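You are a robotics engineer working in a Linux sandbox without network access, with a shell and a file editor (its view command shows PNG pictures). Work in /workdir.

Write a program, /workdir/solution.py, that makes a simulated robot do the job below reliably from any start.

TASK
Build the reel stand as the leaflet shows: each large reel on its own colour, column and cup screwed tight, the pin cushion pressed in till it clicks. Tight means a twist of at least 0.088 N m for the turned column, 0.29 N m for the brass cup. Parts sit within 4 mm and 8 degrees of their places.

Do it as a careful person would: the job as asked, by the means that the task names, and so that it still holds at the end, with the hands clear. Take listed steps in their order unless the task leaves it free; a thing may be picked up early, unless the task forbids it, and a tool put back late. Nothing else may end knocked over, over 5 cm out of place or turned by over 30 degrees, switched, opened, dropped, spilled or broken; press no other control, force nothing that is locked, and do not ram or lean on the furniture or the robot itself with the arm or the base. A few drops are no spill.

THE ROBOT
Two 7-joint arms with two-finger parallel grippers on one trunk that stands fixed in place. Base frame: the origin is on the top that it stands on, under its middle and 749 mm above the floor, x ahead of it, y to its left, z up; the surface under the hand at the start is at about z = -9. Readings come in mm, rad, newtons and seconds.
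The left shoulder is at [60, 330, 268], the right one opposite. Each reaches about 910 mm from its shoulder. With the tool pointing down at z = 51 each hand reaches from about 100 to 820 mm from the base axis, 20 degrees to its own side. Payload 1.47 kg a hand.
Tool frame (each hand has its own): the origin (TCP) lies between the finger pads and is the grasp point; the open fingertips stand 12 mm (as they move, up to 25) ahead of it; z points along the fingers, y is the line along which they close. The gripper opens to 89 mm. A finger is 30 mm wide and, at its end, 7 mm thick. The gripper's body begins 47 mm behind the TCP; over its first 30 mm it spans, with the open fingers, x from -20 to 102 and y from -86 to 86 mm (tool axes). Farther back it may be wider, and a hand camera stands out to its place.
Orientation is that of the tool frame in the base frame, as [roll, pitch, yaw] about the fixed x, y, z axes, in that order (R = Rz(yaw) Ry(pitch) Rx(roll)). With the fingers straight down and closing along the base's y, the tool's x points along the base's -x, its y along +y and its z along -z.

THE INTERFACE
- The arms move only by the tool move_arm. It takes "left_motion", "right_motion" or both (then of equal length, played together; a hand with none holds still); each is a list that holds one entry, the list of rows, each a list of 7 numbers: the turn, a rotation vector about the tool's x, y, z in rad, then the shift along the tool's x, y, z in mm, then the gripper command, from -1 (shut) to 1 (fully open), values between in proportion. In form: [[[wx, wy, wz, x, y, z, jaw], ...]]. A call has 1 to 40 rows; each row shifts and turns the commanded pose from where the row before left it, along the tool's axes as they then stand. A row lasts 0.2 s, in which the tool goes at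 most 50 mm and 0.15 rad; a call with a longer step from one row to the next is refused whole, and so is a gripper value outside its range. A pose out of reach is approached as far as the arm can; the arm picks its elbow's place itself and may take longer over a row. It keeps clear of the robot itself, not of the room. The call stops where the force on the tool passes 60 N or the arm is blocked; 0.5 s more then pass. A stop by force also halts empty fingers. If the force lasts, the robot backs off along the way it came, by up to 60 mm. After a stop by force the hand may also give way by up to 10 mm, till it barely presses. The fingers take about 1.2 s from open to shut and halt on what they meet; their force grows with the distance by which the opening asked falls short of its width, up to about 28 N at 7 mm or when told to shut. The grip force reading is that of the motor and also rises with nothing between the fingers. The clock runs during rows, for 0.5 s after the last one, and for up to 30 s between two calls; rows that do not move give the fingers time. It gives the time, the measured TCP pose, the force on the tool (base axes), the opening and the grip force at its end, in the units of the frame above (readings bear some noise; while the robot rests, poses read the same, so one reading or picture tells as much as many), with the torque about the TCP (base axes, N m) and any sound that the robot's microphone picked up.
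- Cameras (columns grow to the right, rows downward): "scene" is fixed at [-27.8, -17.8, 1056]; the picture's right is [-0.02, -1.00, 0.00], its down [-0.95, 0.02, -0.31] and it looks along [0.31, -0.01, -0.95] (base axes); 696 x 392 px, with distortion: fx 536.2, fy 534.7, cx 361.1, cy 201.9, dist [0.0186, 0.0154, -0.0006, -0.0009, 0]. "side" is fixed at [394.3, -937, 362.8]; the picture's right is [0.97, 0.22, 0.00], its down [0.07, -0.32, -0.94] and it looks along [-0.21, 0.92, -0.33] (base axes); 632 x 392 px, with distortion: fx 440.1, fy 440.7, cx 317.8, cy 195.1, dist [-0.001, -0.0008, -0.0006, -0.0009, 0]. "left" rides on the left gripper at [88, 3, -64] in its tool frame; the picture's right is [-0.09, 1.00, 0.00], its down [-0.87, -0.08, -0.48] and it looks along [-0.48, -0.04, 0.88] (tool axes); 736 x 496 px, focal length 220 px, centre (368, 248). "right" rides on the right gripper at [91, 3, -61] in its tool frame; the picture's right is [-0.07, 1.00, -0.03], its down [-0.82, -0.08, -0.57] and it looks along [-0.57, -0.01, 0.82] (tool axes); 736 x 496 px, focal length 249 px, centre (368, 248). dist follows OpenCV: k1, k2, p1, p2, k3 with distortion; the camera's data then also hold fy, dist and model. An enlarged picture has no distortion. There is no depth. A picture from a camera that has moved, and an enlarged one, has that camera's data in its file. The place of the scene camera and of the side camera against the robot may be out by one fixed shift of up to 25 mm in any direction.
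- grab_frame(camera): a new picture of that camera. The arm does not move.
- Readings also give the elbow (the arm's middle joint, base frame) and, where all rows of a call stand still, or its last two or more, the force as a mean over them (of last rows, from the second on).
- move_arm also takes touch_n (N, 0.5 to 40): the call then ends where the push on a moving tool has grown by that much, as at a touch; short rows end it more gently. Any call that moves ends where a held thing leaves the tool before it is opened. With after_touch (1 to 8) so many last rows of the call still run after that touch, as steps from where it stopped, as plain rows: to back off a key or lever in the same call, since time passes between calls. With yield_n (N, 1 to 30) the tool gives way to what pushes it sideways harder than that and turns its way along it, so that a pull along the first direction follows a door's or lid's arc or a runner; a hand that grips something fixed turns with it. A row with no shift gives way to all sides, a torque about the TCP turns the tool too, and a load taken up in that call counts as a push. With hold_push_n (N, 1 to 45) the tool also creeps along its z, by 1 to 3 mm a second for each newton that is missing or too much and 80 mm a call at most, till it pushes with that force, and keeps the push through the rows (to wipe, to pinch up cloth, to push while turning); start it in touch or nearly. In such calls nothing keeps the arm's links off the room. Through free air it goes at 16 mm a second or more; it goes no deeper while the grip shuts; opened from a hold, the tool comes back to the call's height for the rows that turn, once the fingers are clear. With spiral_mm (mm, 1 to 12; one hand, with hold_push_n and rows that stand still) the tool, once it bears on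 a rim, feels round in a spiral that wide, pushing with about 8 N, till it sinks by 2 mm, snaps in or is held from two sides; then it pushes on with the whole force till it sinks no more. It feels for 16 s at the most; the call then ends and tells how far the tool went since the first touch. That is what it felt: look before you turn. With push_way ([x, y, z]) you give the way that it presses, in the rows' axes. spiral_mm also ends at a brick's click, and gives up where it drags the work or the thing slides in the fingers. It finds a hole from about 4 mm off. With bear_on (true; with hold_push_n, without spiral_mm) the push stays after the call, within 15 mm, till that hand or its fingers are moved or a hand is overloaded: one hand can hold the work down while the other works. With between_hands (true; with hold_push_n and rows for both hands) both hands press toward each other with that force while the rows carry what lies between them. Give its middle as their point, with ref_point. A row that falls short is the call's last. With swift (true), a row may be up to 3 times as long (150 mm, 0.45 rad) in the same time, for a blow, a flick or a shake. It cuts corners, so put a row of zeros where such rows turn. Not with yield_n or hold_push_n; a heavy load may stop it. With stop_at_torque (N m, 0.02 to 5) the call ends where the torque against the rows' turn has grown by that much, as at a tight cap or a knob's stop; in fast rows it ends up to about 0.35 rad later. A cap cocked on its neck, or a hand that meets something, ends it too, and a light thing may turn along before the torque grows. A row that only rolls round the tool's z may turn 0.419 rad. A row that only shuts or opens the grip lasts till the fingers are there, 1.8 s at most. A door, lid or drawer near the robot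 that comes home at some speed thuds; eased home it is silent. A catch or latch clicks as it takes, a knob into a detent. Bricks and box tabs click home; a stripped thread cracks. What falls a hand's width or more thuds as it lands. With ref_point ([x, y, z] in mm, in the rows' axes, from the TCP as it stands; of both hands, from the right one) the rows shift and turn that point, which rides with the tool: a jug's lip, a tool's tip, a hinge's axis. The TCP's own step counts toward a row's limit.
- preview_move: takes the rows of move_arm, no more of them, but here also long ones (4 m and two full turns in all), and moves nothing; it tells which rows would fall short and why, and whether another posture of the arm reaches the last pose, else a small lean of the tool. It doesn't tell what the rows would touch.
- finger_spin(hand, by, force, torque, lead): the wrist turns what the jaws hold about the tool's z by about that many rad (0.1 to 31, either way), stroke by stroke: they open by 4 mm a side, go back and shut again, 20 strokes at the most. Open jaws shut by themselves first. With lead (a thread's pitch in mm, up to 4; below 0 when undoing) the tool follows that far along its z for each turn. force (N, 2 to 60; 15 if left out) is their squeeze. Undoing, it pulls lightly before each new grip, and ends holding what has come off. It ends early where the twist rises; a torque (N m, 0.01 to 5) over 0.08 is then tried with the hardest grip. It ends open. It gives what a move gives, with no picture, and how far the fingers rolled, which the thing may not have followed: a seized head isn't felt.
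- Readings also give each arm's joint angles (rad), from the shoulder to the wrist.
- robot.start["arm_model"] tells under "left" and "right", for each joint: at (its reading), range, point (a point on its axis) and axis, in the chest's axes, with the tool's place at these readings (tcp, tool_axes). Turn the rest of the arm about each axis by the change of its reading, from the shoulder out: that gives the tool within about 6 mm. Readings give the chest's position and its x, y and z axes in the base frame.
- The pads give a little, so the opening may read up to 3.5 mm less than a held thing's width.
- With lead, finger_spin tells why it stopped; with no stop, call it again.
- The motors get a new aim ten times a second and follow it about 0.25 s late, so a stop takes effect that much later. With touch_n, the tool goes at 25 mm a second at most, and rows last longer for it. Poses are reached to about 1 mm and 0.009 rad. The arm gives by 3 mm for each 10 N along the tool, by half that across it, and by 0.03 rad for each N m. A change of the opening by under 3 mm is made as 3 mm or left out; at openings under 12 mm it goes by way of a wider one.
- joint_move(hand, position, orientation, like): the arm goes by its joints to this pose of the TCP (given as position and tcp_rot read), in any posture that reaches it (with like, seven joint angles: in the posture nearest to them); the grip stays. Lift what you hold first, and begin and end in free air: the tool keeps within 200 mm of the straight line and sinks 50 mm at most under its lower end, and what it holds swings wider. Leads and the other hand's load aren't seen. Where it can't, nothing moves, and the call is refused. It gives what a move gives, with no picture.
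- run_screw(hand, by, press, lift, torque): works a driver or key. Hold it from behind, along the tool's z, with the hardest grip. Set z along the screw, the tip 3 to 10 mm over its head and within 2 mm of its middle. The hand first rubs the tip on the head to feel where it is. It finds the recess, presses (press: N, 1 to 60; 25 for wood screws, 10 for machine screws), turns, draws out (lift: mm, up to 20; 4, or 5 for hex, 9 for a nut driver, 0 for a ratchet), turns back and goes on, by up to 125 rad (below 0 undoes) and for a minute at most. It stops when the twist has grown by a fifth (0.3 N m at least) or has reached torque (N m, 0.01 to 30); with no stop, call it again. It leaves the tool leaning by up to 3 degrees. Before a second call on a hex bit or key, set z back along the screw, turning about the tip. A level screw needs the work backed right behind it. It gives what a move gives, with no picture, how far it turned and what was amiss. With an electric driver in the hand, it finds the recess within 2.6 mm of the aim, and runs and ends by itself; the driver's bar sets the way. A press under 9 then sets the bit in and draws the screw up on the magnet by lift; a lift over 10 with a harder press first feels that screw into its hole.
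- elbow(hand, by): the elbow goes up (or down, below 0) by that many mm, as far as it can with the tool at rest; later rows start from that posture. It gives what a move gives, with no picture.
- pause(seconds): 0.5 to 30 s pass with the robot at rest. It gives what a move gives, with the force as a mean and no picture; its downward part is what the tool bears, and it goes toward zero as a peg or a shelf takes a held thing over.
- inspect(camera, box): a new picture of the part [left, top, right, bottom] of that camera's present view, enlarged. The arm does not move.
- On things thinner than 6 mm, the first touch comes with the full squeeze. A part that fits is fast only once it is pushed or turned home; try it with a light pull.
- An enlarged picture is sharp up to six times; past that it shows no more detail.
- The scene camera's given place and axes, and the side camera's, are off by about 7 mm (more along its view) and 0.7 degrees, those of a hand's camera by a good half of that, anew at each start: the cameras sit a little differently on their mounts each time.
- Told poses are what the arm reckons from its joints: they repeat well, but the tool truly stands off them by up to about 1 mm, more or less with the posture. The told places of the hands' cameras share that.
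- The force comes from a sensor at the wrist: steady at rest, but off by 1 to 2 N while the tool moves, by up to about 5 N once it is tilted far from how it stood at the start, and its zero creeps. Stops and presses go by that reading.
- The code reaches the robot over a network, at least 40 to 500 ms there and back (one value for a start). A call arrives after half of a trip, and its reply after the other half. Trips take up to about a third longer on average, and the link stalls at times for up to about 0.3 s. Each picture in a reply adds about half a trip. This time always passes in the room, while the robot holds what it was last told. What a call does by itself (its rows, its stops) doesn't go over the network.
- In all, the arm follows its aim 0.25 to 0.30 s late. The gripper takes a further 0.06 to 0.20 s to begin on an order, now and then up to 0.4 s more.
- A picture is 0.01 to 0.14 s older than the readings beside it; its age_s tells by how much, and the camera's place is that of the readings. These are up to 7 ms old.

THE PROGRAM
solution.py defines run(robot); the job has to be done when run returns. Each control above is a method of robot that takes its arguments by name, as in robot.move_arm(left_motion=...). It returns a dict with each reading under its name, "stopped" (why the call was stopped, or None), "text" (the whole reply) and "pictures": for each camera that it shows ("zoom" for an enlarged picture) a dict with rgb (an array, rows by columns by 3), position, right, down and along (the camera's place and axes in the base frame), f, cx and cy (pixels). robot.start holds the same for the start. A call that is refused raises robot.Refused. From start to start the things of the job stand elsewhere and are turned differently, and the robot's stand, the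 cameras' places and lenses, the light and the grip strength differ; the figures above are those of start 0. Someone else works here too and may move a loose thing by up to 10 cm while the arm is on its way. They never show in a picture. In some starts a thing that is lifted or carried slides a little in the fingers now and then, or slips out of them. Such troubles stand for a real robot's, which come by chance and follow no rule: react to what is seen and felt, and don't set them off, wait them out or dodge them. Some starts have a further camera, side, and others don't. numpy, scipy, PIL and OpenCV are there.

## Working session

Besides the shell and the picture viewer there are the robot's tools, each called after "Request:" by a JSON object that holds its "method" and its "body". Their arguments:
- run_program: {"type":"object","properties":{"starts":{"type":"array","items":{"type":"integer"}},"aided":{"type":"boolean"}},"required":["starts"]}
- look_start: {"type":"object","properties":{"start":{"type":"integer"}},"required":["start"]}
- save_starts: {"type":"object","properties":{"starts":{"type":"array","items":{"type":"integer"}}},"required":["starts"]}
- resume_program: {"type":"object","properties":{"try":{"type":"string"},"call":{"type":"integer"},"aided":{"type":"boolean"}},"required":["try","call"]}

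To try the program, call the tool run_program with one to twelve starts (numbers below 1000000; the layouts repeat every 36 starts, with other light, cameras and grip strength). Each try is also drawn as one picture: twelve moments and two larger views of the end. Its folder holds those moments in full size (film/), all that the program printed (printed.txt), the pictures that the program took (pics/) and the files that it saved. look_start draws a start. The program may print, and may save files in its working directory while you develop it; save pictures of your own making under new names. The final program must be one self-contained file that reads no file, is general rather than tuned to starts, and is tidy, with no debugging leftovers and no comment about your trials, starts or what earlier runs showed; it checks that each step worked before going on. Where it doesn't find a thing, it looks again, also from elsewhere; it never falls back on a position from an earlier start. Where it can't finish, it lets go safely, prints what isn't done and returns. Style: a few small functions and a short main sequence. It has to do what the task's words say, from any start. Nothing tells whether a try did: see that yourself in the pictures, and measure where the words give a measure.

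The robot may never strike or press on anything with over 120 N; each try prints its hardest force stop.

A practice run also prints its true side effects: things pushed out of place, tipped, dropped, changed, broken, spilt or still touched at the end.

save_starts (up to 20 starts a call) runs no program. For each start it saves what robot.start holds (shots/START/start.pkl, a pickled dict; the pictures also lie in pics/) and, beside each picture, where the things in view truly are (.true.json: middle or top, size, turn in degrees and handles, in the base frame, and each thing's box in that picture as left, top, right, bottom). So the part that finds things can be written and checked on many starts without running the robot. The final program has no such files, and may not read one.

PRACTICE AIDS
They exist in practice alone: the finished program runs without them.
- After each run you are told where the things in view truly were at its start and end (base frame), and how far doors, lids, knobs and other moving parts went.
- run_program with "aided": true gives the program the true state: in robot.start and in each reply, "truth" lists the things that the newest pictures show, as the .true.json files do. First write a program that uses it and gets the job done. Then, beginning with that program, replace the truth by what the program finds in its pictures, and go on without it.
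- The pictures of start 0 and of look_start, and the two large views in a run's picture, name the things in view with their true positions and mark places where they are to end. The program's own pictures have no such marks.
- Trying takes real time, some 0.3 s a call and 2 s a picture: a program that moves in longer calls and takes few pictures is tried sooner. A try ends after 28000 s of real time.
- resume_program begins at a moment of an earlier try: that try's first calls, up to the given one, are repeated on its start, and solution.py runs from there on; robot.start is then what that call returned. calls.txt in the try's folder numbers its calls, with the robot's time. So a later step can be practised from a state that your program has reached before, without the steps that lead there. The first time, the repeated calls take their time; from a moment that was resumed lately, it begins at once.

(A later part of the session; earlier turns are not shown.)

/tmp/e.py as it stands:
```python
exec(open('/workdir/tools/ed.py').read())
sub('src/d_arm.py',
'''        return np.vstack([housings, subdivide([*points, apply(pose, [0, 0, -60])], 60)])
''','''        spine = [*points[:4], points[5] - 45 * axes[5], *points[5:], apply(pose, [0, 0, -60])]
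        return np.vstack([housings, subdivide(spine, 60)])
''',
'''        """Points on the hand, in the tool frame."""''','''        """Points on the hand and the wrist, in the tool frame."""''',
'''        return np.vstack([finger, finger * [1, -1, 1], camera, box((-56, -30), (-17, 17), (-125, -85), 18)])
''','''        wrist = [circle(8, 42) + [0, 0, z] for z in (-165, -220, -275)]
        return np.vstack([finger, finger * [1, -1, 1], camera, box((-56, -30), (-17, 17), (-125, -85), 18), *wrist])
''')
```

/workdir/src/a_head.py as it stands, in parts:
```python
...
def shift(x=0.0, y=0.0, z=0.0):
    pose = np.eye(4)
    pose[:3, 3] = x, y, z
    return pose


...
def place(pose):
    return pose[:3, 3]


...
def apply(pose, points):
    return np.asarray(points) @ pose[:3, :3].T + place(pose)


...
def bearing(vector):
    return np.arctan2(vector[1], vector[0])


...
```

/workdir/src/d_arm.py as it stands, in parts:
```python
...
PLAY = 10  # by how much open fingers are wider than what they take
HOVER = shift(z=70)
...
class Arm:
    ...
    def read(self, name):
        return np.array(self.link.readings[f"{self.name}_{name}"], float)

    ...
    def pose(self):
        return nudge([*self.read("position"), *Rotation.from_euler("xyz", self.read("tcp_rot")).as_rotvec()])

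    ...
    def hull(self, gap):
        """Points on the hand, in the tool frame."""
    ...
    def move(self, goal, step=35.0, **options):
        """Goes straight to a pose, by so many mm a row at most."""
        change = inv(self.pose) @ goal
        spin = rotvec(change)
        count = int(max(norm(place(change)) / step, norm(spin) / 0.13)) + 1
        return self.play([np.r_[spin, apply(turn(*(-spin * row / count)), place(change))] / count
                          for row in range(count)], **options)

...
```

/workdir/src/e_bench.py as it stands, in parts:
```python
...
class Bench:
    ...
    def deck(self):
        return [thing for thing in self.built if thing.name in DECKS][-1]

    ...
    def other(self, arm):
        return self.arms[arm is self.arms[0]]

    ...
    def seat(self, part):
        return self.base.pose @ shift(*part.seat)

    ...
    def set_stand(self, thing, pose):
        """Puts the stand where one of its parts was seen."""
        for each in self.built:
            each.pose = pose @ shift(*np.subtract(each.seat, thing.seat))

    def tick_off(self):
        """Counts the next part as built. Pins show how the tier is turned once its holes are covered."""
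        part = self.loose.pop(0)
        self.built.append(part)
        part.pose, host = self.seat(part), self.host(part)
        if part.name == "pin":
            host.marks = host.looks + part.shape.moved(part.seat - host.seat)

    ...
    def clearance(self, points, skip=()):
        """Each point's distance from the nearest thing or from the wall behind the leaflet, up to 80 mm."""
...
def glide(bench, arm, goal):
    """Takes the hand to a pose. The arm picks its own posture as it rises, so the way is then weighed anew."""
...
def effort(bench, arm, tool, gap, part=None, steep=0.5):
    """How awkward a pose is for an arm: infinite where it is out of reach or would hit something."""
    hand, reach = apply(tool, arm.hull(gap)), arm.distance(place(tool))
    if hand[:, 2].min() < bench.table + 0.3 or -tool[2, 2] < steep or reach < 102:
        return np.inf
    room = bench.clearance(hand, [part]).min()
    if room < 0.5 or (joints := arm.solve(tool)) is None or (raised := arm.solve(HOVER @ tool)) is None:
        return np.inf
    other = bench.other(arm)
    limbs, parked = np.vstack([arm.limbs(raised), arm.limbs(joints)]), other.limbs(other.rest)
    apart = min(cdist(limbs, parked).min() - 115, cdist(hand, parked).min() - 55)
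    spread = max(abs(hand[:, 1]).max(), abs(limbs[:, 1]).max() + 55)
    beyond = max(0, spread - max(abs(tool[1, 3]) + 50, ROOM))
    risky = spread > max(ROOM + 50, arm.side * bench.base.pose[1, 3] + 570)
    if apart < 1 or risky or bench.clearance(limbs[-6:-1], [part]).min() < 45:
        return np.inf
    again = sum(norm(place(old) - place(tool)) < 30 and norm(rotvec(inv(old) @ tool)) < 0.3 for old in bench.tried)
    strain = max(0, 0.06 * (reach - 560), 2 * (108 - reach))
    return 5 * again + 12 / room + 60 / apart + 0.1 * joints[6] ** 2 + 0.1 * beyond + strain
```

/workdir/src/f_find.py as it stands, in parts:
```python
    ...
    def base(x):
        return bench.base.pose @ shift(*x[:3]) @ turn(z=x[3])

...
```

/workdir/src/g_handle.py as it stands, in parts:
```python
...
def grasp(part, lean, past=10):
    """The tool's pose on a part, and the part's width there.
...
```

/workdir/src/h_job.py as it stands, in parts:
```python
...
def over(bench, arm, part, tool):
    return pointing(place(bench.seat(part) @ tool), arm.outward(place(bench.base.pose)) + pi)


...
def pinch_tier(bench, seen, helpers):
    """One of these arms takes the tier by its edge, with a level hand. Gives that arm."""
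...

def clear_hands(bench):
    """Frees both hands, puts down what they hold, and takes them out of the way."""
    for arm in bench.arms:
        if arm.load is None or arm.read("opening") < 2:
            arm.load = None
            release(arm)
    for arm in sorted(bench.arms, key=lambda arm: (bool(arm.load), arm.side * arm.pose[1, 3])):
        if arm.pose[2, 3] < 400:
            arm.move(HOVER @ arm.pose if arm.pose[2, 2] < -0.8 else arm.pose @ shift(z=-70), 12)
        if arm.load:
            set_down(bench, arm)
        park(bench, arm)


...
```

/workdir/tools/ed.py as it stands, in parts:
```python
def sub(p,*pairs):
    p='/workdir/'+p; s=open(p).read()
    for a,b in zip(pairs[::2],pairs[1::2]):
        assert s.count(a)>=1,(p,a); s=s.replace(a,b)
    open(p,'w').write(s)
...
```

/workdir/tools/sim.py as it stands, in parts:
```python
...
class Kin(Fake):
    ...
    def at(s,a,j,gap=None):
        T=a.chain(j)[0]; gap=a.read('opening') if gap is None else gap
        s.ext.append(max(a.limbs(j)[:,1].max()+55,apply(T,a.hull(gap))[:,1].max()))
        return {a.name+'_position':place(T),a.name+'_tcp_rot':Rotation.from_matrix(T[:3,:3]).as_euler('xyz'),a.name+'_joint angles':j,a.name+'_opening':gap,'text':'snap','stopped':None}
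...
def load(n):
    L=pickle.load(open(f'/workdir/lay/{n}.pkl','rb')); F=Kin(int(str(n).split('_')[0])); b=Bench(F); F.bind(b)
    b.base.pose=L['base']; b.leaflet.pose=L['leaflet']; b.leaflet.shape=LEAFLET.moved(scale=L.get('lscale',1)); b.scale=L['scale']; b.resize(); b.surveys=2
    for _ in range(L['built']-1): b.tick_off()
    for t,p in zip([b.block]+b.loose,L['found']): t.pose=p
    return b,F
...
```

```bash
cd /workdir; sed -i 's/spine = \[\*points\[:4\], /spine = [*points[:5], /' /tmp/e.py; cat >> /tmp/e.py <<'E'
sub('src/e_bench.py', 'limbs[-6:-1]', 'limbs[-7:-1]')
sub('src/h_job.py',
'''def clear_hands(bench):
''','''def withdraw(bench, arm):
    """Lifts the hand off its work. A slanting hand goes backward instead, if there is room behind it."""
    backs = [arm.pose @ shift(z=-far) for far in (70, 45) if arm.pose[2, 2] > -0.8]
    hand, parts = arm.hull(arm.read("opening")), bench.built + bench.loose
    arm.move(next((pose for pose in backs if bench.clearance(apply(pose, hand), parts).min() > 0), HOVER @ arm.pose), 12)


def clear_hands(bench):
''',
'''            arm.move(HOVER @ arm.pose if arm.pose[2, 2] < -0.8 else arm.pose @ shift(z=-70), 12)
''','''            withdraw(bench, arm)
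''')
sub('src/h_job.py', '''    arm.move(next((pose for pose in backs if bench.clearance(apply(pose, hand), parts).min() > 0), HOVER @ arm.pose), 12)
''','''    free = (pose for pose in backs if bench.clearance(apply(pose, hand), parts).min() > 0)
    arm.move(next(free, HOVER @ arm.pose), 12)
''')
E
python3 /tmp/e.py; tools/mk; cat > /tmp/t10.py <<'E'
# can the tier be pinched, for many places of the base and leaflets?
import sys; lays=sys.argv[1:]; sys.argv=['x']
exec(open('/workdir/tools/sim.py').read())
for lay in lays:
  b,F=load(lay); rng=np.random.default_rng(int(lay))
  while len(b.built)<8: b.tick_off()
  cup=b.loose[0]; P0=b.base.pose.copy(); res=[]
  for d in [(0,0),(60,50),(60,-50)]:
    b.set_stand(b.base,shift(*d)@P0); cup.pose=b.seat(cup); b.tried=[]; out=[]
    for a in b.arms: b.link.readings.update(F.at(a,a.rest.copy(),40)); a.gap=40
    tool,width=grasp(cup,0); goals={arm:over(b,arm,cup,tool) for arm in b.arms}
    try:
        h=pinch_tier(b,b.deck.pose,[b.other(arm) for arm,goal in goals.items() if effort(b,arm,goal,width+PLAY,cup)<np.inf])
        T=h.pose@shift(z=-45); res.append('%s %.0f room %.0f'%(h.name[0],np.degrees(bearing(h.pose[:,2])),b.clearance(apply(T,h.hull(25)),b.built+b.loose).min()))
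        glide(b,b.other(h),HOVER@goals[b.other(h)])
    except Failed as e: res.append('FAIL '+str(e))
  print(lay,place(P0)[:2].round(),place(b.leaflet.pose)[:2].round(),res,flush=True)
E
nproc; seq 0 35 | xargs -P $(nproc) -n 3 python3 /tmp/t10.py | sort -n
```

```text
1577 /workdir/solution.py
2
0 [266.  66.] [524.   7.] ['l -147 room 19', 'r 93 room 80', 'r 123 room 19']
1 [262.  64.] [461. -59.] ['l -144 room 22', 'r 81 room 26', 'r 81 room 19']
2 [378. 119.] [512.  58.] ['r 43 room 75', 'r 88 room 16', 'r 103 room 4']
3 [309.  -5.] [554.  -2.] ['l -123 room 46', 'r 102 room 73', 'l -108 room 38']
4 [183. 133.] [470. 118.] ['r 124 room 72', 'r 109 room 76', 'r 124 room 45']
5 [284.  54.] [515. -26.] ['l -138 room 42', 'r 42 room 56', 'r 117 room 19']
6 [303.  24.] [551.  64.] ['r 121 room 78', 'r 121 room 27', 'r 121 room 25']
7 [ 315. -105.] [ 560. -176.] ['l -110 room 80', 'l -110 room 46', 'l -110 room 40']
8 [308. -29.] [560.   4.] ['l -113 room 72', 'r 67 room 47', 'l -38 room 65']
9 [258.  39.] [506.  -8.] ['r 115 room 18', 'r 40 room 41', 'r 115 room 15']
10 [314.  69.] [557.  67.] ['r 103 room 16', 'r 43 room 71', 'r 73 room 53']
11 [304.  23.] [557. -14.] ['l -134 room 32', 'r 76 room 51', 'l -119 room 23']
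12 [278. 112.] [503. 160.] ['r 99 room 27', 'r 84 room 24', 'r 84 room 29']
13 [289.  93.] [512. 118.] ['r 41 room 22', 'r 41 room 37', 'r 71 room 28']
14 [288. -28.] [542. -29.] ['l -131 room 49', 'r 109 room 21', 'l -116 room 45']
15 [348.  56.] [545.  40.] ['r 93 room 24', 'r 33 room 41', 'r 63 room 54']
16 [254. -68.] [512. -32.] ['l -123 room 57', 'l -123 room 29', 'l -108 room 57']
17 [329.  18.] [536.  61.] ['r 99 room 40', 'r 84 room 49', 'l -66 room 62']
18 [245. 176.] [476. 163.] ['r 107 room 52', 'r 92 room 45', 'r 107 room 20']
19 [216.  42.] [530.  19.] ['r 137 room 55', 'r 92 room 80', 'r 137 room 38']
20 [193. 145.] [437.  79.] ['r 89 room 27', 'r 104 room 13', 'r 44 room 12']
21 [309. -30.] [530.   4.] ['l -122 room 46', 'r 73 room 48', 'l -107 room 32']
22 [272. -41.] [557.  -8.] ['l -133 room 38', 'l -133 room 25', 'l -88 room 80']
23 [318.   6.] [557. -92.] ['l -126 room 67', 'r 114 room 21', 'l -111 room 42']
24 [269. -90.] [ 479. -161.] ['l -135 room 24', 'l -75 room 59', 'l -45 room 35']
25 [313.  11.] [545.  -2.] ['r 116 room 25', 'r 101 room 25', 'l -34 room 43']
26 [295.  87.] [536. 178.] ['r 139 room 16', 'r 79 room 23', 'r 34 room 45']
27 [255. 122.] [509. 124.] ['r 138 room 22', 'r 93 room 22', 'r 138 room 20']
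28 [270.  60.] [512. -56.] ['l -142 room 50', 'r 38 room 29', 'l -127 room 18']
29 [274.  70.] [557.  79.] ['r 136 room 18', 'r 121 room 18', 'r 136 room 16']
33 [271. -73.] [524. -65.] ['l -115 room 77', 'l -115 room 23', 'l -115 room 29']
34 [319. 165.] [566. 157.] ['r 88 room 23', 'r 73 room 23', 'r 118 room 19']
35 [296.   9.] [503.  37.] ['r 102 room 20', 'r 72 room 47', 'l -33 room 56']Traceback (most recent call last):
  File "/tmp/t10.py", line 5, in <module>
    b,F=load(lay); rng=np.random.default_rng(int(lay))
        ~~~~^^^^^
  File "<string>", line 20, in load
FileNotFoundError: [Errno 2] No such file or directory: '/workdir/lay/30.pkl'
```

```bash
cd /workdir; sed -i 's/circle(8, 42) + \[0, 0, z\]/circle(8, 48) + [0, 0, z]/' src/d_arm.py; tools/mk; cat tools/simall; ls lay; timeout 560 tools/simall 20 4 1 24 18 2 34 27
```

```text
1577 /workdir/solution.py
export OMP_NUM_THREADS=1 OPENBLAS_NUM_THREADS=1; cd /workdir; printf '%s\n' ${@:-$(ls lay | grep -v _ | sed 's/.pkl//')} | xargs -P2 -n1 python3 tools/sim.py 2>&1 | grep -vE '^[a-z ]+: ' | sort -n
0.pkl
1.pkl
10.pkl
11.pkl
12.pkl
13.pkl
14.pkl
15.pkl
16.pkl
17.pkl
18.pkl
19.pkl
2.pkl
20.pkl
21.pkl
22.pkl
23.pkl
24.pkl
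25.pkl
26.pkl
27.pkl
28.pkl
29.pkl
3.pkl
31.pkl
32.pkl
33.pkl
34.pkl
35.pkl
4.pkl
5.pkl
6.pkl
7.pkl
8.pkl
9.pkl
1 111s ext 537 461 y 319 b 64 | column l (400,-6) c21/5 l-1.6
2 106s ext 459 632 y 575 b 119 | column l (351,291) c21/6 l-1.6
4 112s ext 718 598 y 519 b 133 | small reel r (105,239) c22/3 l-0.5; column r (416,-78) c22/6 l-1.6
18 105s ext 504 495 y 434 b 176 | column r (193,-95) c21/4 l-1.6
20 101s ext 610 491 y 432 b 145 | column l (357,287) c19/10 l-0.6; large reel r (15,86) c13/26 l-0.3; small reel l (160,-314) c21/20 l-0.5
24 103s ext 442 454 y 283 b -90 | column r (265,284) c26/2 l-1.6
27 115s ext 550 486 y 398 b 122 | column l (435,326) c22/6 l-1.6
34 114s ext 445 491 y 420 b 165 | column l (482,187) c21/12 l-1.6
```

```bash
cd /workdir; cat runs/075_start376/printed.txt; n=$(grep -n "does not go home" runs/075_start376/log.txt | head -1 | cut -d: -f1); sed -n "$((n-22)),$((n+14))p" runs/075_start376/log.txt | tools/short | cut -c1-200
```

```text
large reel: the large reel does not go home
The reel stand is built.
294 seated large reel q 0.94 [ 0.5 -0.4 -0.4 -10.1]
294 PART large reel t 451.2 cpu 77
298 hover the large reel right [ 198.9 -376.8 43. ] tilt 0.45 rank 0 cost 7.3 of 116 (-0.45,)
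299 locate large reel r q 0.95 at [ 198.3 -378.4 -3.9] moved [ 0.9 -0.8] -3.7
303 took 33.2 of 34.8 off [-0.2 -0.1 0.3]
305 REFUSED joint_move was refused: it found no way there; nothing moved [-0.253, -0.707, 0.258, 2.96, -0.065, 1.264, -0.513]
310 REFUSED joint_move was refused: it found no way there; nothing moved [-0.213, -1.101, 0.73, 2.998, 1.025, 1.37, 0.974] [-
312 REFUSED joint_move was refused: it found no way there; nothing moved [-0.056, -1.054, 0.721, 3.021, 1.164, 1.211, 1.325] 
312 REFUSED joint_move was refused: it found no way there; nothing moved [-0.056, -1.054, 0.721, 3.021, 1.164, 1.211, 1.325] 
315 hover the large reel's place right [ 228.3 -125.5 61.2] tilt 0.45 rank 0 cost 1.1 of 4 ()
315 hold large reel x [ 0.1 -0.9 -0.4]
316 locate base r q 0.91 at [253.5 -68.2 -3.9] moved [-0.2 0.1] 0.0
320 ["right hand out of reach, approached as far as the arm can: row 2 (row 2: the arm would meet the robot's body; short by 
320 r p [228.1, -125.5, 74.0] j7 1.29 F [1.1, -1.4, 1.1] Tz 0.08 o 33.2 g 27.7
321 LOW large reel q 0.86 foot [ 0.1 0.3 -0.5] tilt [-0. 0.6 -0. ]
323 HOLD large reel q 0.88 foot [ 0. -0.2 -0.5] tilt [-0. 0.6 -0. ]
323 hold large reel x [ 0.1 -0.9 -0.4]
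324 locate base r q 0.90 at [253. -68.1 -3.9] moved [-0.5 0.1] -0.0
328 ["right hand out of reach, approached as far as the arm can: row 1, 3 (row 1: the arm would meet the robot's body; short 
328 r p [227.2, -125.7, 80.6] j7 1.309 F [1.1, -1.3, 0.9] Tz 0.08 o 33.2 g 27.7 SPIRAL
329 LOW large reel q 0.89 foot [-0.2 0.1 0.2] tilt [0. 0.1 0. ]
331 HOLD large reel q 0.89 foot [-0.1 0.1 -0.1] tilt [ 0. -0. 0.]
331 FAILED in insert the large reel does not go home q 0.89
337 hover a free spot right [ 346.9 -193.4 42.2] tilt 0.46 rank 0 cost -99.1 of 66 ()
338 r p [348.0, -193.8, 42.6] j7 0.073 F [0.3, 1.1, 0.8] Tz 0.05 o 32.8 g 27.8 touch
340 done set_down
343 done clear_hands
374 hues [ 0.6 -1. -0.9] next [2.9 3.1 2.9]
374 survey base [253.2 -68. 101.2] block [ 442 -294 6]; large [ 346 -194 19]; large [334 246 19]; large [405 255 19]; tier [ 
377 hover the large reel right [ 346.4 -194.5 41. ] tilt 0.00 rank 0 cost 1.4 of 570 (0,)
378 locate large reel r q 0.93 at [ 346.9 -194. -3.9] moved [0.5 0.5] -1.3
382 took 34.4 of 34.8 off [0.5 0.1 0.2]
387 hover the large reel's place right [ 227.7 -123.4 59.2] tilt 0.01 rank 0 cost 0.9 of 16 ()
387 hold large reel x [ 0.8 0.5 -0. ]
388 locate base r q 0.84 at [253.6 -68.1 -3.9] moved [ 0.5 -0.2] 0.1
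391 r p [228.4, -124.4, 59.1] j7 -0.363 F [0.7, 0.2, 0.4] Tz 0.0 o 34.4 g 27.5 touch
393 inserted [ 0. -0.8 -0.1]
```

```bash
cd /workdir; tools/mk; grep -n "circle(8, 48)\|def withdraw\|limbs\[-7" solution.py; awk 'length>120' solution.py | wc -l; python3 -m pyflakes solution.py 2>&1 | head; python3 -c "import ast;ast.parse(open('solution.py').read())"; rm -rf src_bak78; cp -r src src_bak78; cp solution.py final_78.py
```

```text
1577 /workdir/solution.py
528:        wrist = [circle(8, 48) + [0, 0, z] for z in (-165, -220, -275)]
851:    if apart < 1 or risky or bench.clearance(limbs[-7:-1], [part]).min() < 45:
1493:def withdraw(bench, arm):
0
python3.13: No module named pyflakes
```

Request:
{"method": "run_program", "body": {"starts": [416,389,390,391,392,393,394,395,396,397]}}

```text
start 416: the program ran to its end; ended at 1673 s after 1010 calls; force stops 0; side effects: none; picture: runs/078_start416/film.png
truly, at the start (base frame, mm): reel stand base middle [193.0, 145.0, 21.0], turned -166.0 degrees; large red reel middle [42.0, 231.0, 16.0], turned 137.0 degrees; large yellow reel middle [16.0, 79.0, 16.0], turned 127.0 degrees; large green reel middle [326.0, 40.0, 16.0], turned 148.0 degrees; large blue reel middle [346.0, 206.0, 16.0], turned 175.0 degrees; large pink reel middle [359.0, 432.0, 16.0], turned -146.0 degrees; upper tier middle [125.0, -99.0, 9.0], turned 75.0 degrees; brass pin middle [301.0, -34.0, 21.0], turned -53.0 degrees; small white reel middle [328.0, 157.0, 10.0], turned -159.0 degrees; brass pin middle [299.0, -68.0, 21.0], turned -74.0 degrees; small white reel middle [151.0, -318.0, 10.0], turned 117.0 degrees; brass pin middle [297.0, -101.0, 21.0], turned -22.0 degrees; small white reel middle [226.0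, -19.0, 10.0], turned -128.0 degrees; brass pin middle [294.0, -134.0, 21.0], turned -136.0 degrees; small white reel middle [442.0, 327.0, 10.0], turned -124.0 degrees; turned column middle [348.0, 307.0, 10.0], turned -68.0 degrees
truly, at the end (base frame, mm): reel stand base middle [194.0, 145.0, 21.0], turned -166.0 degrees; large red reel middle [180.0, 198.0, 33.0], turned -64.0 degrees; large yellow reel middle [139.0, 149.0, 33.0], turned -97.0 degrees; large green reel middle [174.0, 93.0, 33.0], turned 150.0 degrees; large blue reel middle [236.0, 109.0, 33.0], turned 97.0 degrees; large pink reel middle [241.0, 174.0, 33.0], turned -76.0 degrees; upper tier middle [193.0, 145.0, 92.0], turned 103.0 degrees; brass pin middle [184.0, 184.0, 102.0], turned -62.0 degrees; small white reel middle [184.0, 185.0, 107.0], turned 143.0 degrees; brass pin middle [154.0, 136.0, 102.0], turned 5.0 degrees; small white reel middle [234.0, 156.0, 107.0], turned 68.0 degrees; brass pin middle [203.0, 106.0, 102.0], turned -52.0 degrees; small white reel middle [154.0, 136.0, 107.0], turned -89.0 degrees; brass pin middle [233.0, 155.0, 102.0], turned -65.0 degrees; small white reel middle [204.0, 107.0, 107.0], turned 25.0 degrees; turned column middle [194.0, 145.0, 63.0], turned -94.0 degrees
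small reel: the small reel does not go home
The reel stand is built.

start 389: the program ran to its end; ended at 1350 s after 863 calls; force stops 0; side effects: none; picture: runs/078_start389/film.png
truly, at the start (base frame, mm): reel stand base middle [273.0, 69.0, 27.0], turned 121.0 degrees; large red reel middle [450.0, 71.0, 22.0], turned -116.0 degrees; large yellow reel middle [82.0, 31.0, 22.0], turned 69.0 degrees; large green reel middle [553.0, -235.0, 22.0], turned -94.0 degrees; large blue reel middle [461.0, -40.0, 22.0], turned -46.0 degrees; large pink reel middle [368.0, 240.0, 22.0], turned -10.0 degrees; upper tier middle [281.0, -136.0, 14.0], turned -92.0 degrees; brass pin middle [413.0, -125.0, 27.0], turned 97.0 degrees; small white reel middle [149.0, -262.0, 15.0], turned -163.0 degrees; brass pin middle [404.0, -159.0, 27.0], turned 87.0 degrees; small white reel middle [304.0, -342.0, 15.0], turned 170.0 degrees; brass pin middle [395.0, -193.0, 27.0], turned -156.0 degrees; small white reel middle [553.0, 333.0, 15.0], turned 54.0 degrees; brass pin middle [385.0, -228.0, 27.0], turned 63.0 degrees; small white reel middle [517.0, 232.0, 15.0], turned 74.0 degrees; turned column middle [520.0, 89.0, 15.0], turned -87.0 degrees
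truly, at the end (base frame, mm): reel stand base middle [274.0, 69.0, 27.0], turned 121.0 degrees; large red reel middle [325.0, 99.0, 39.0], turned -63.0 degrees; large yellow reel middle [260.0, 127.0, 39.0], turned 165.0 degrees; large green reel middle [215.0, 73.0, 39.0], turned -74.0 degrees; large blue reel middle [251.0, 14.0, 39.0], turned -46.0 degrees; large pink reel middle [319.0, 31.0, 39.0], turned -77.0 degrees; upper tier middle [274.0, 68.0, 102.0], turned -59.0 degrees; brass pin middle [311.0, 91.0, 113.0], turned 88.0 degrees; small white reel middle [237.0, 46.0, 118.0], turned -163.0 degrees; brass pin middle [252.0, 105.0, 113.0], turned 8.0 degrees; small white reel middle [297.0, 31.0, 118.0], turned -57.0 degrees; brass pin middle [237.0, 46.0, 113.0], turned -154.0 degrees; small white reel middle [252.0, 105.0, 118.0], turned 67.0 degrees; brass pin middle [297.0, 31.0, 113.0], turned 166.0 degrees; small white reel middle [311.0, 91.0, 118.0], turned 57.0 degrees; turned column middle [274.0, 69.0, 72.0], turned 18.0 degrees
The reel stand is built.

start 390: the program ran to its end; ended at 1458 s after 895 calls; force stops 0; side effects: none; picture: runs/078_start390/film.png
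truly, at the start (base frame, mm): reel stand base middle [233.0, -126.0, 25.0], turned -133.0 degrees; large red reel middle [348.0, 54.0, 20.0], turned 127.0 degrees; large yellow reel middle [432.0, -444.0, 20.0], turned 68.0 degrees; large green reel middle [451.0, -517.0, 20.0], turned -59.0 degrees; large blue reel middle [220.0, 96.0, 20.0], turned 52.0 degrees; large pink reel middle [216.0, 238.0, 20.0], turned -61.0 degrees; upper tier middle [136.0, -566.0, 12.0], turned 72.0 degrees; brass pin middle [375.0, -319.0, 25.0], turned -123.0 degrees; small white reel middle [392.0, 105.0, 13.0], turned -50.0 degrees; brass pin middle [371.0, -356.0, 25.0], turned -79.0 degrees; small white reel middle [283.0, -428.0, 13.0], turned 172.0 degrees; brass pin middle [367.0, -393.0, 25.0], turned 79.0 degrees; small white reel middle [417.0, -76.0, 13.0], turned 79.0 degrees; brass pin middle [363.0, -431.0, 25.0], turned 44.0 degrees; small white reel middle [520.0, -441.0, 13.0], turned -18.0 degrees; turned column middle [438.0, -157.0, 13.0], turned 55.0 degrees
truly, at the end (base frame, mm): reel stand base middle [234.0, -125.0, 25.0], turned -133.0 degrees; large red reel middle [189.0, -83.0, 39.0], turned 160.0 degrees; large yellow reel middle [180.0, -154.0, 39.0], turned 94.0 degrees; large green reel middle [246.0, -185.0, 39.0], turned -176.0 degrees; large blue reel middle [295.0, -133.0, 39.0], turned -13.0 degrees; large pink reel middle [260.0, -69.0, 39.0], turned -154.0 degrees; upper tier middle [235.0, -125.0, 105.0], turned 47.0 degrees; brass pin middle [201.0, -93.0, 117.0], turned -166.0 degrees; small white reel middle [203.0, -158.0, 122.0], turned 42.0 degrees; brass pin middle [204.0, -158.0, 117.0], turned -16.0 degrees; small white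 reel middle [268.0, -155.0, 122.0], turned 137.0 degrees; brass pin middle [268.0, -155.0, 117.0], turned 58.0 degrees; small white reel middle [202.0, -94.0, 122.0], turned 98.0 degrees; brass pin middle [266.0, -92.0, 117.0], turned 109.0 degrees; small white reel middle [266.0, -92.0, 122.0], turned -61.0 degrees; turned column middle [234.0, -125.0, 73.0], turned -60.0 degrees
large reel: the fingers did not get hold
The reel stand is built.

start 391: the program ran to its end; ended at 1870 s after 1136 calls; force stops 0; side effects: none; picture: runs/078_start391/film.png
truly, at the start (base frame, mm): reel stand base middle [254.0, 21.0, 24.0], turned 96.0 degrees; large red reel middle [319.0, -212.0, 19.0], turned -98.0 degrees; large yellow reel middle [360.0, 211.0, 19.0], turned -99.0 degrees; large green reel middle [177.0, 178.0, 19.0], turned 169.0 degrees; large blue reel middle [382.0, 357.0, 19.0], turned 137.0 degrees; large pink reel middle [330.0, 310.0, 19.0], turned 76.0 degrees; upper tier middle [217.0, -232.0, 11.0], turned 170.0 degrees; brass pin middle [375.0, -83.0, 24.0], turned -142.0 degrees; small white reel middle [76.0, 147.0, 12.0], turned 138.0 degrees; brass pin middle [376.0, -116.0, 24.0], turned 152.0 degrees; small white reel middle [118.0, -35.0, 12.0], turned -24.0 degrees; brass pin middle [377.0, -150.0, 24.0], turned 170.0 degrees; small white reel middle [168.0, 240.0, 12.0], turned -173.0 degrees; brass pin middle [378.0, -184.0, 24.0], turned -13.0 degrees; small white reel middle [361.0, -380.0, 12.0], turned -104.0 degrees; turned column middle [394.0, 54.0, 12.0], turned 75.0 degrees
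truly, at the end (base frame, mm): reel stand base middle [253.0, 21.0, 24.0], turned 94.0 degrees; large red reel middle [309.0, 24.0, 36.0], turned -70.0 degrees; large yellow reel middle [267.0, 75.0, 36.0], turned -128.0 degrees; large green reel middle [205.0, 52.0, 36.0], turned -149.0 degrees; large blue reel middle [210.0, -15.0, 36.0], turned 3.0 degrees; large pink reel middle [274.0, -30.0, 36.0], turned 1.0 degrees; upper tier middle [254.0, 21.0, 96.0], turned -180.0 degrees; brass pin middle [295.0, 21.0, 106.0], turned 167.0 degrees; small white reel middle [212.0, 21.0, 111.0], turned -119.0 degrees; small white reel middle [295.0, 21.0, 111.0], turned 8.0 degrees; small white reel middle [253.0, 62.0, 111.0], turned 133.0 degrees; brass pin middle [253.0, -20.0, 106.0], turned 56.0 degrees; small white reel middle [253.0, -19.0, 111.0], turned 8.0 degrees; turned column middle [253.0, 21.0, 67.0], turned -79.0 degrees; brass cup middle [253.0, 21.0, 123.0], turned 161.0 degrees; velvet pin cushion middle [253.0, 21.0, 144.0], turned 99.0 degrees
small reel: the fingers did not get hold
small reel: no hand can get at the small reel's place
The reel stand is built.

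start 392: the program ran to its end; ended at 1365 s after 814 calls; force stops 0; side effects: none; picture: runs/078_start392/film.png
truly, at the start (base frame, mm): reel stand base middle [279.0, 170.0, 20.0], turned -7.0 degrees; large red reel middle [486.0, 315.0, 15.0], turned 3.0 degrees; large yellow reel middle [420.0, 149.0, 15.0], turned -117.0 degrees; large green reel middle [426.0, 295.0, 15.0], turned 15.0 degrees; large blue reel middle [398.0, 75.0, 15.0], turned 5.0 degrees; large pink reel middle [481.0, 69.0, 15.0], turned -82.0 degrees; upper tier middle [197.0, -52.0, 7.0], turned 85.0 degrees; brass pin middle [385.0, -38.0, 20.0], turned 39.0 degrees; small white reel middle [192.0, -202.0, 8.0], turned 166.0 degrees; brass pin middle [374.0, -72.0, 20.0], turned -22.0 degrees; small white reel middle [369.0, 310.0, 8.0], turned 109.0 degrees; brass pin middle [363.0, -106.0, 20.0], turned -141.0 degrees; small white reel middle [304.0, -182.0, 8.0], turned -131.0 degrees; brass pin middle [352.0, -140.0, 20.0], turned 16.0 degrees; small white reel middle [459.0, -43.0, 8.0], turned 119.0 degrees; turned column middle [273.0, 339.0, 8.0], turned 180.0 degrees
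truly, at the end (base frame, mm): reel stand base middle [279.0, 169.0, 20.0], turned -7.0 degrees; large red reel middle [273.0, 109.0, 33.0], turned -93.0 degrees; large yellow reel middle [334.0, 143.0, 33.0], turned -106.0 degrees; large green reel middle [320.0, 212.0, 33.0], turned 48.0 degrees; large blue reel middle [250.0, 220.0, 33.0], turned -5.0 degrees; large pink reel middle [221.0, 157.0, 33.0], turned -44.0 degrees; upper tier middle [279.0, 169.0, 96.0], turned 172.0 degrees; brass pin middle [273.0, 126.0, 107.0], turned 86.0 degrees; small white reel middle [235.0, 175.0, 112.0], turned -130.0 degrees; brass pin middle [322.0, 163.0, 107.0], turned 39.0 degrees; small white reel middle [273.0, 126.0, 112.0], turned 150.0 degrees; brass pin middle [285.0, 212.0, 107.0], turned -13.0 degrees; small white reel middle [285.0, 212.0, 112.0], turned 77.0 degrees; brass pin middle [236.0, 175.0, 107.0], turned 73.0 degrees; small white reel middle [321.0, 162.0, 112.0], turned 171.0 degrees; turned column middle [279.0, 169.0, 66.0], turned 124.0 degrees
The reel stand is built.

start 393: the program ran to its end; ended at 1312 s after 804 calls; force stops 0; side effects: none; picture: runs/078_start393/film.png
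truly, at the start (base frame, mm): reel stand base middle [271.0, -73.0, 25.0], turned -101.0 degrees; large red reel middle [337.0, 144.0, 20.0], turned 91.0 degrees; large yellow reel middle [325.0, 241.0, 20.0], turned 102.0 degrees; large green reel middle [274.0, -381.0, 20.0], turned -21.0 degrees; large blue reel middle [432.0, -141.0, 20.0], turned -26.0 degrees; large pink reel middle [219.0, 174.0, 20.0], turned 120.0 degrees; upper tier middle [213.0, -256.0, 12.0], turned 70.0 degrees; brass pin middle [423.0, -246.0, 25.0], turned 69.0 degrees; small white reel middle [482.0, -200.0, 13.0], turned -73.0 degrees; brass pin middle [418.0, -281.0, 25.0], turned -135.0 degrees; small white reel middle [151.0, 94.0, 13.0], turned 127.0 degrees; brass pin middle [413.0, -316.0, 25.0], turned -145.0 degrees; small white reel middle [53.0, 226.0, 13.0], turned -162.0 degrees; brass pin middle [408.0, -351.0, 25.0], turned -53.0 degrees; small white reel middle [174.0, -463.0, 13.0], turned -3.0 degrees; turned column middle [428.0, -10.0, 13.0], turned 178.0 degrees
truly, at the end (base frame, mm): reel stand base middle [271.0, -72.0, 25.0], turned -101.0 degrees; large red reel middle [213.0, -61.0, 38.0], turned 92.0 degrees; large yellow reel middle [243.0, -123.0, 38.0], turned -2.0 degrees; large green reel middle [312.0, -115.0, 38.0], turned -102.0 degrees; large blue reel middle [325.0, -48.0, 38.0], turned 50.0 degrees; large pink reel middle [264.0, -13.0, 38.0], turned 58.0 degrees; upper tier middle [271.0, -71.0, 101.0], turned 79.0 degrees; brass pin middle [228.0, -62.0, 111.0], turned 39.0 degrees; small white reel middle [262.0, -114.0, 116.0], turned -50.0 degrees; brass pin middle [262.0, -114.0, 111.0], turned -59.0 degrees; small white reel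 middle [229.0, -62.0, 116.0], turned 110.0 degrees; brass pin middle [313.0, -80.0, 111.0], turned -161.0 degrees; small white reel middle [314.0, -80.0, 116.0], turned -84.0 degrees; brass pin middle [280.0, -29.0, 111.0], turned 27.0 degrees; small white reel middle [279.0, -29.0, 116.0], turned -87.0 degrees; turned column middle [271.0, -72.0, 70.0], turned 46.0 degrees
The reel stand is built.

start 394: the program ran to its end; ended at 1407 s after 878 calls; force stops 0; side effects: none; picture: runs/078_start394/film.png
truly, at the start (base frame, mm): reel stand base middle [320.0, 165.0, 28.0], turned -92.0 degrees; large red reel middle [153.0, 96.0, 23.0], turned -139.0 degrees; large yellow reel middle [475.0, 102.0, 23.0], turned 155.0 degrees; large green reel middle [344.0, 414.0, 23.0], turned 134.0 degrees; large blue reel middle [524.0, -229.0, 23.0], turned -135.0 degrees; large pink reel middle [257.0, 421.0, 23.0], turned -31.0 degrees; upper tier middle [168.0, -27.0, 14.0], turned -35.0 degrees; brass pin middle [386.0, -15.0, 28.0], turned -143.0 degrees; small white reel middle [328.0, -208.0, 15.0], turned 101.0 degrees; brass pin middle [381.0, -52.0, 28.0], turned -121.0 degrees; small white reel middle [366.0, 325.0, 15.0], turned 104.0 degrees; brass pin middle [376.0, -90.0, 28.0], turned 27.0 degrees; small white reel middle [164.0, -218.0, 15.0], turned 39.0 degrees; brass pin middle [371.0, -127.0, 28.0], turned 46.0 degrees; small white reel middle [518.0, 394.0, 15.0], turned -168.0 degrees; turned column middle [470.0, 198.0, 15.0], turned -30.0 degrees
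truly, at the end (base frame, mm): reel stand base middle [318.0, 170.0, 28.0], turned -96.0 degrees; large red reel middle [256.0, 176.0, 42.0], turned -91.0 degrees; large yellow reel middle [293.0, 113.0, 42.0], turned -119.0 degrees; large green reel middle [366.0, 127.0, 42.0], turned 160.0 degrees; large blue reel middle [373.0, 201.0, 42.0], turned -119.0 degrees; large pink reel middle [306.0, 231.0, 42.0], turned 89.0 degrees; upper tier middle [318.0, 170.0, 109.0], turned 84.0 degrees; brass pin middle [272.0, 174.0, 121.0], turned -100.0 degrees; small white reel middle [364.0, 165.0, 126.0], turned 64.0 degrees; brass pin middle [314.0, 124.0, 121.0], turned -77.0 degrees; small white reel middle [273.0, 174.0, 126.0], turned 50.0 degrees; brass pin middle [364.0, 166.0, 121.0], turned 79.0 degrees; small white reel middle [323.0, 214.0, 126.0], turned -58.0 degrees; brass pin middle [323.0, 216.0, 121.0], turned -176.0 degrees; small white reel middle [314.0, 124.0, 126.0], turned 75.0 degrees; turned column middle [318.0, 170.0, 77.0], turned -21.0 degrees
tier: the tier does not go home
The reel stand is built.

start 395: the program ran to its end; ended at 1693 s after 1063 calls; force stops 0; side effects: none; picture: runs/078_start395/film.png
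truly, at the start (base frame, mm): reel stand base middle [295.0, 9.0, 27.0], turned -92.0 degrees; large red reel middle [110.0, 149.0, 22.0], turned -80.0 degrees; large yellow reel middle [311.0, 180.0, 22.0], turned -59.0 degrees; large green reel middle [184.0, 404.0, 22.0], turned -135.0 degrees; large blue reel middle [342.0, -458.0, 22.0], turned -133.0 degrees; large pink reel middle [155.0, -390.0, 22.0], turned -56.0 degrees; upper tier middle [221.0, -168.0, 14.0], turned 34.0 degrees; brass pin middle [396.0, -135.0, 27.0], turned -139.0 degrees; small white reel middle [212.0, -355.0, 15.0], turned -50.0 degrees; brass pin middle [397.0, -171.0, 27.0], turned 174.0 degrees; small white reel middle [538.0, -358.0, 15.0], turned -131.0 degrees; brass pin middle [399.0, -207.0, 27.0], turned 82.0 degrees; small white reel middle [400.0, 369.0, 15.0], turned 63.0 degrees; brass pin middle [400.0, -244.0, 27.0], turned 5.0 degrees; small white reel middle [411.0, 101.0, 15.0], turned 116.0 degrees; turned column middle [196.0, 253.0, 15.0], turned 170.0 degrees
truly, at the end (base frame, mm): reel stand base middle [296.0, 8.0, 27.0], turned -94.0 degrees; large red reel middle [236.0, 12.0, 40.0], turned 156.0 degrees; large yellow reel middle [274.0, -49.0, 40.0], turned -132.0 degrees; large green reel middle [341.0, -31.0, 40.0], turned -4.0 degrees; large blue reel middle [347.0, 39.0, 40.0], turned -122.0 degrees; upper tier middle [297.0, 7.0, 104.0], turned 86.0 degrees; brass pin middle [252.0, 11.0, 115.0], turned -179.0 degrees; small white reel middle [294.0, -36.0, 120.0], turned 84.0 degrees; brass pin middle [294.0, -36.0, 115.0], turned -139.0 degrees; small white reel middle [300.0, 53.0, 120.0], turned -31.0 degrees; brass pin middle [340.0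, 5.0, 115.0], turned 67.0 degrees; small white reel middle [341.0, 5.0, 120.0], turned 23.0 degrees; brass pin middle [299.0, 52.0, 115.0], turned 74.0 degrees; small white reel middle [253.0, 11.0, 120.0], turned 89.0 degrees; turned column middle [296.0, 8.0, 73.0], turned -51.0 degrees; brass cup middle [296.0, 8.0, 133.0], turned 91.0 degrees
large reel: stopped (left hand): the held thing left the tool; the commanded pose is now the measured one
large reel: the fingers were held up on their way
large reel: the fingers were held up on their way
large reel: no hand can get at the large reel
The reel stand is built.

start 396: the program ran to its end; ended at 1504 s after 979 calls; force stops 0; side effects: none; picture: runs/078_start396/film.png
truly, at the start (base frame, mm): reel stand base middle [267.0, 66.0, 20.0], turned -102.0 degrees; large red reel middle [193.0, -293.0, 15.0], turned 153.0 degrees; large yellow reel middle [274.0, 371.0, 15.0], turned -127.0 degrees; large green reel middle [458.0, -32.0, 15.0], turned 118.0 degrees; large blue reel middle [489.0, 334.0, 15.0], turned -112.0 degrees; large pink reel middle [503.0, 236.0, 15.0], turned 177.0 degrees; upper tier middle [201.0, -156.0, 6.0], turned -28.0 degrees; brass pin middle [367.0, 344.0, 20.0], turned -17.0 degrees; small white reel middle [387.0, -348.0, 7.0], turned 5.0 degrees; brass pin middle [348.0, 311.0, 20.0], turned -24.0 degrees; small white reel middle [452.0, 103.0, 7.0], turned 27.0 degrees; brass pin middle [328.0, 278.0, 20.0], turned -147.0 degrees; small white reel middle [261.0, -395.0, 7.0], turned -173.0 degrees; brass pin middle [308.0, 245.0, 20.0], turned -73.0 degrees; small white reel middle [455.0, 18.0, 7.0], turned -172.0 degrees; turned column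 middle [404.0, -227.0, 7.0], turned -83.0 degrees
truly, at the end (base frame, mm): reel stand base middle [268.0, 68.0, 20.0], turned -103.0 degrees; large red reel middle [206.0, 82.0, 34.0], turned -17.0 degrees; large yellow reel middle [236.0, 13.0, 34.0], turned -180.0 degrees; large green reel middle [311.0, 20.0, 34.0], turned -156.0 degrees; large blue reel middle [326.0, 93.0, 34.0], turned 179.0 degrees; large pink reel middle [263.0, 131.0, 34.0], turned 91.0 degrees; upper tier middle [268.0, 67.0, 102.0], turned -13.0 degrees; brass pin middle [278.0, 113.0, 114.0], turned 50.0 degrees; small white reel middle [315.0, 57.0, 119.0], turned -9.0 degrees; brass pin middle [314.0, 57.0, 114.0], turned -48.0 degrees; small white reel middle [223.0, 77.0, 119.0], turned 67.0 degrees; brass pin middle [258.0, 21.0, 114.0], turned 126.0 degrees; small white reel middle [279.0, 112.0, 119.0], turned -133.0 degrees; brass pin middle [222.0, 77.0, 114.0], turned -86.0 degrees; small white reel middle [258.0, 20.0, 119.0], turned 143.0 degrees; turned column middle [268.0, 68.0, 69.0], turned 142.0 degrees
large reel: the fingers did not get hold
The reel stand is built.

start 397: the program ran to its end; ended at 1421 s after 835 calls; force stops 0; side effects: none; picture: runs/078_start397/film.png
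truly, at the start (base frame, mm): reel stand base middle [262.0, 64.0, 26.0], turned -85.0 degrees; large red reel middle [309.0, 188.0, 21.0], turned 174.0 degrees; large yellow reel middle [429.0, 146.0, 21.0], turned 77.0 degrees; large green reel middle [214.0, 270.0, 21.0], turned -167.0 degrees; large blue reel middle [234.0, -312.0, 21.0], turned 30.0 degrees; large pink reel middle [415.0, -208.0, 21.0], turned -103.0 degrees; upper tier middle [222.0, -111.0, 13.0], turned 107.0 degrees; brass pin middle [356.0, -130.0, 26.0], turned 123.0 degrees; small white reel middle [300.0, 319.0, 14.0], turned -141.0 degrees; brass pin middle [353.0, -166.0, 26.0], turned 51.0 degrees; small white reel middle [333.0, -312.0, 14.0], turned 2.0 degrees; brass pin middle [349.0, -202.0, 26.0], turned -52.0 degrees; small white reel middle [132.0, 9.0, 14.0], turned 16.0 degrees; brass pin middle [346.0, -237.0, 26.0], turned -83.0 degrees; small white reel middle [125.0, 208.0, 14.0], turned 73.0 degrees; turned column middle [409.0, 7.0, 14.0], turned 49.0 degrees
truly, at the end (base frame, mm): reel stand base middle [262.0, 64.0, 26.0], turned -85.0 degrees; large red reel middle [203.0, 59.0, 38.0], turned 93.0 degrees; large yellow reel middle [249.0, 6.0, 38.0], turned 65.0 degrees; large green reel middle [313.0, 33.0, 38.0], turned 179.0 degrees; large blue reel middle [307.0, 104.0, 38.0], turned 121.0 degrees; large pink reel middle [239.0, 120.0, 38.0], turned -115.0 degrees; upper tier middle [263.0, 64.0, 102.0], turned -175.0 degrees; brass pin middle [219.0, 60.0, 113.0], turned 161.0 degrees; small white reel middle [307.0, 68.0, 118.0], turned 159.0 degrees; brass pin middle [267.0, 20.0, 113.0], turned 133.0 degrees; small white reel middle [259.0,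 107.0, 118.0], turned 134.0 degrees; brass pin middle [307.0, 68.0, 113.0], turned 102.0 degrees; small white reel middle [220.0, 60.0, 118.0], turned 148.0 degrees; brass pin middle [259.0, 108.0, 113.0], turned -9.0 degrees; small white reel middle [268.0, 20.0, 118.0], turned -174.0 degrees; turned column middle [262.0, 64.0, 71.0], turned 50.0 degrees
small reel: stopped in row 6 (right hand): the held thing left the tool; the commanded pose is now the measured one
small reel: stopped in row 1 (right hand): the held thing left the tool; the commanded pose is now the measured one
The reel stand is built.
```

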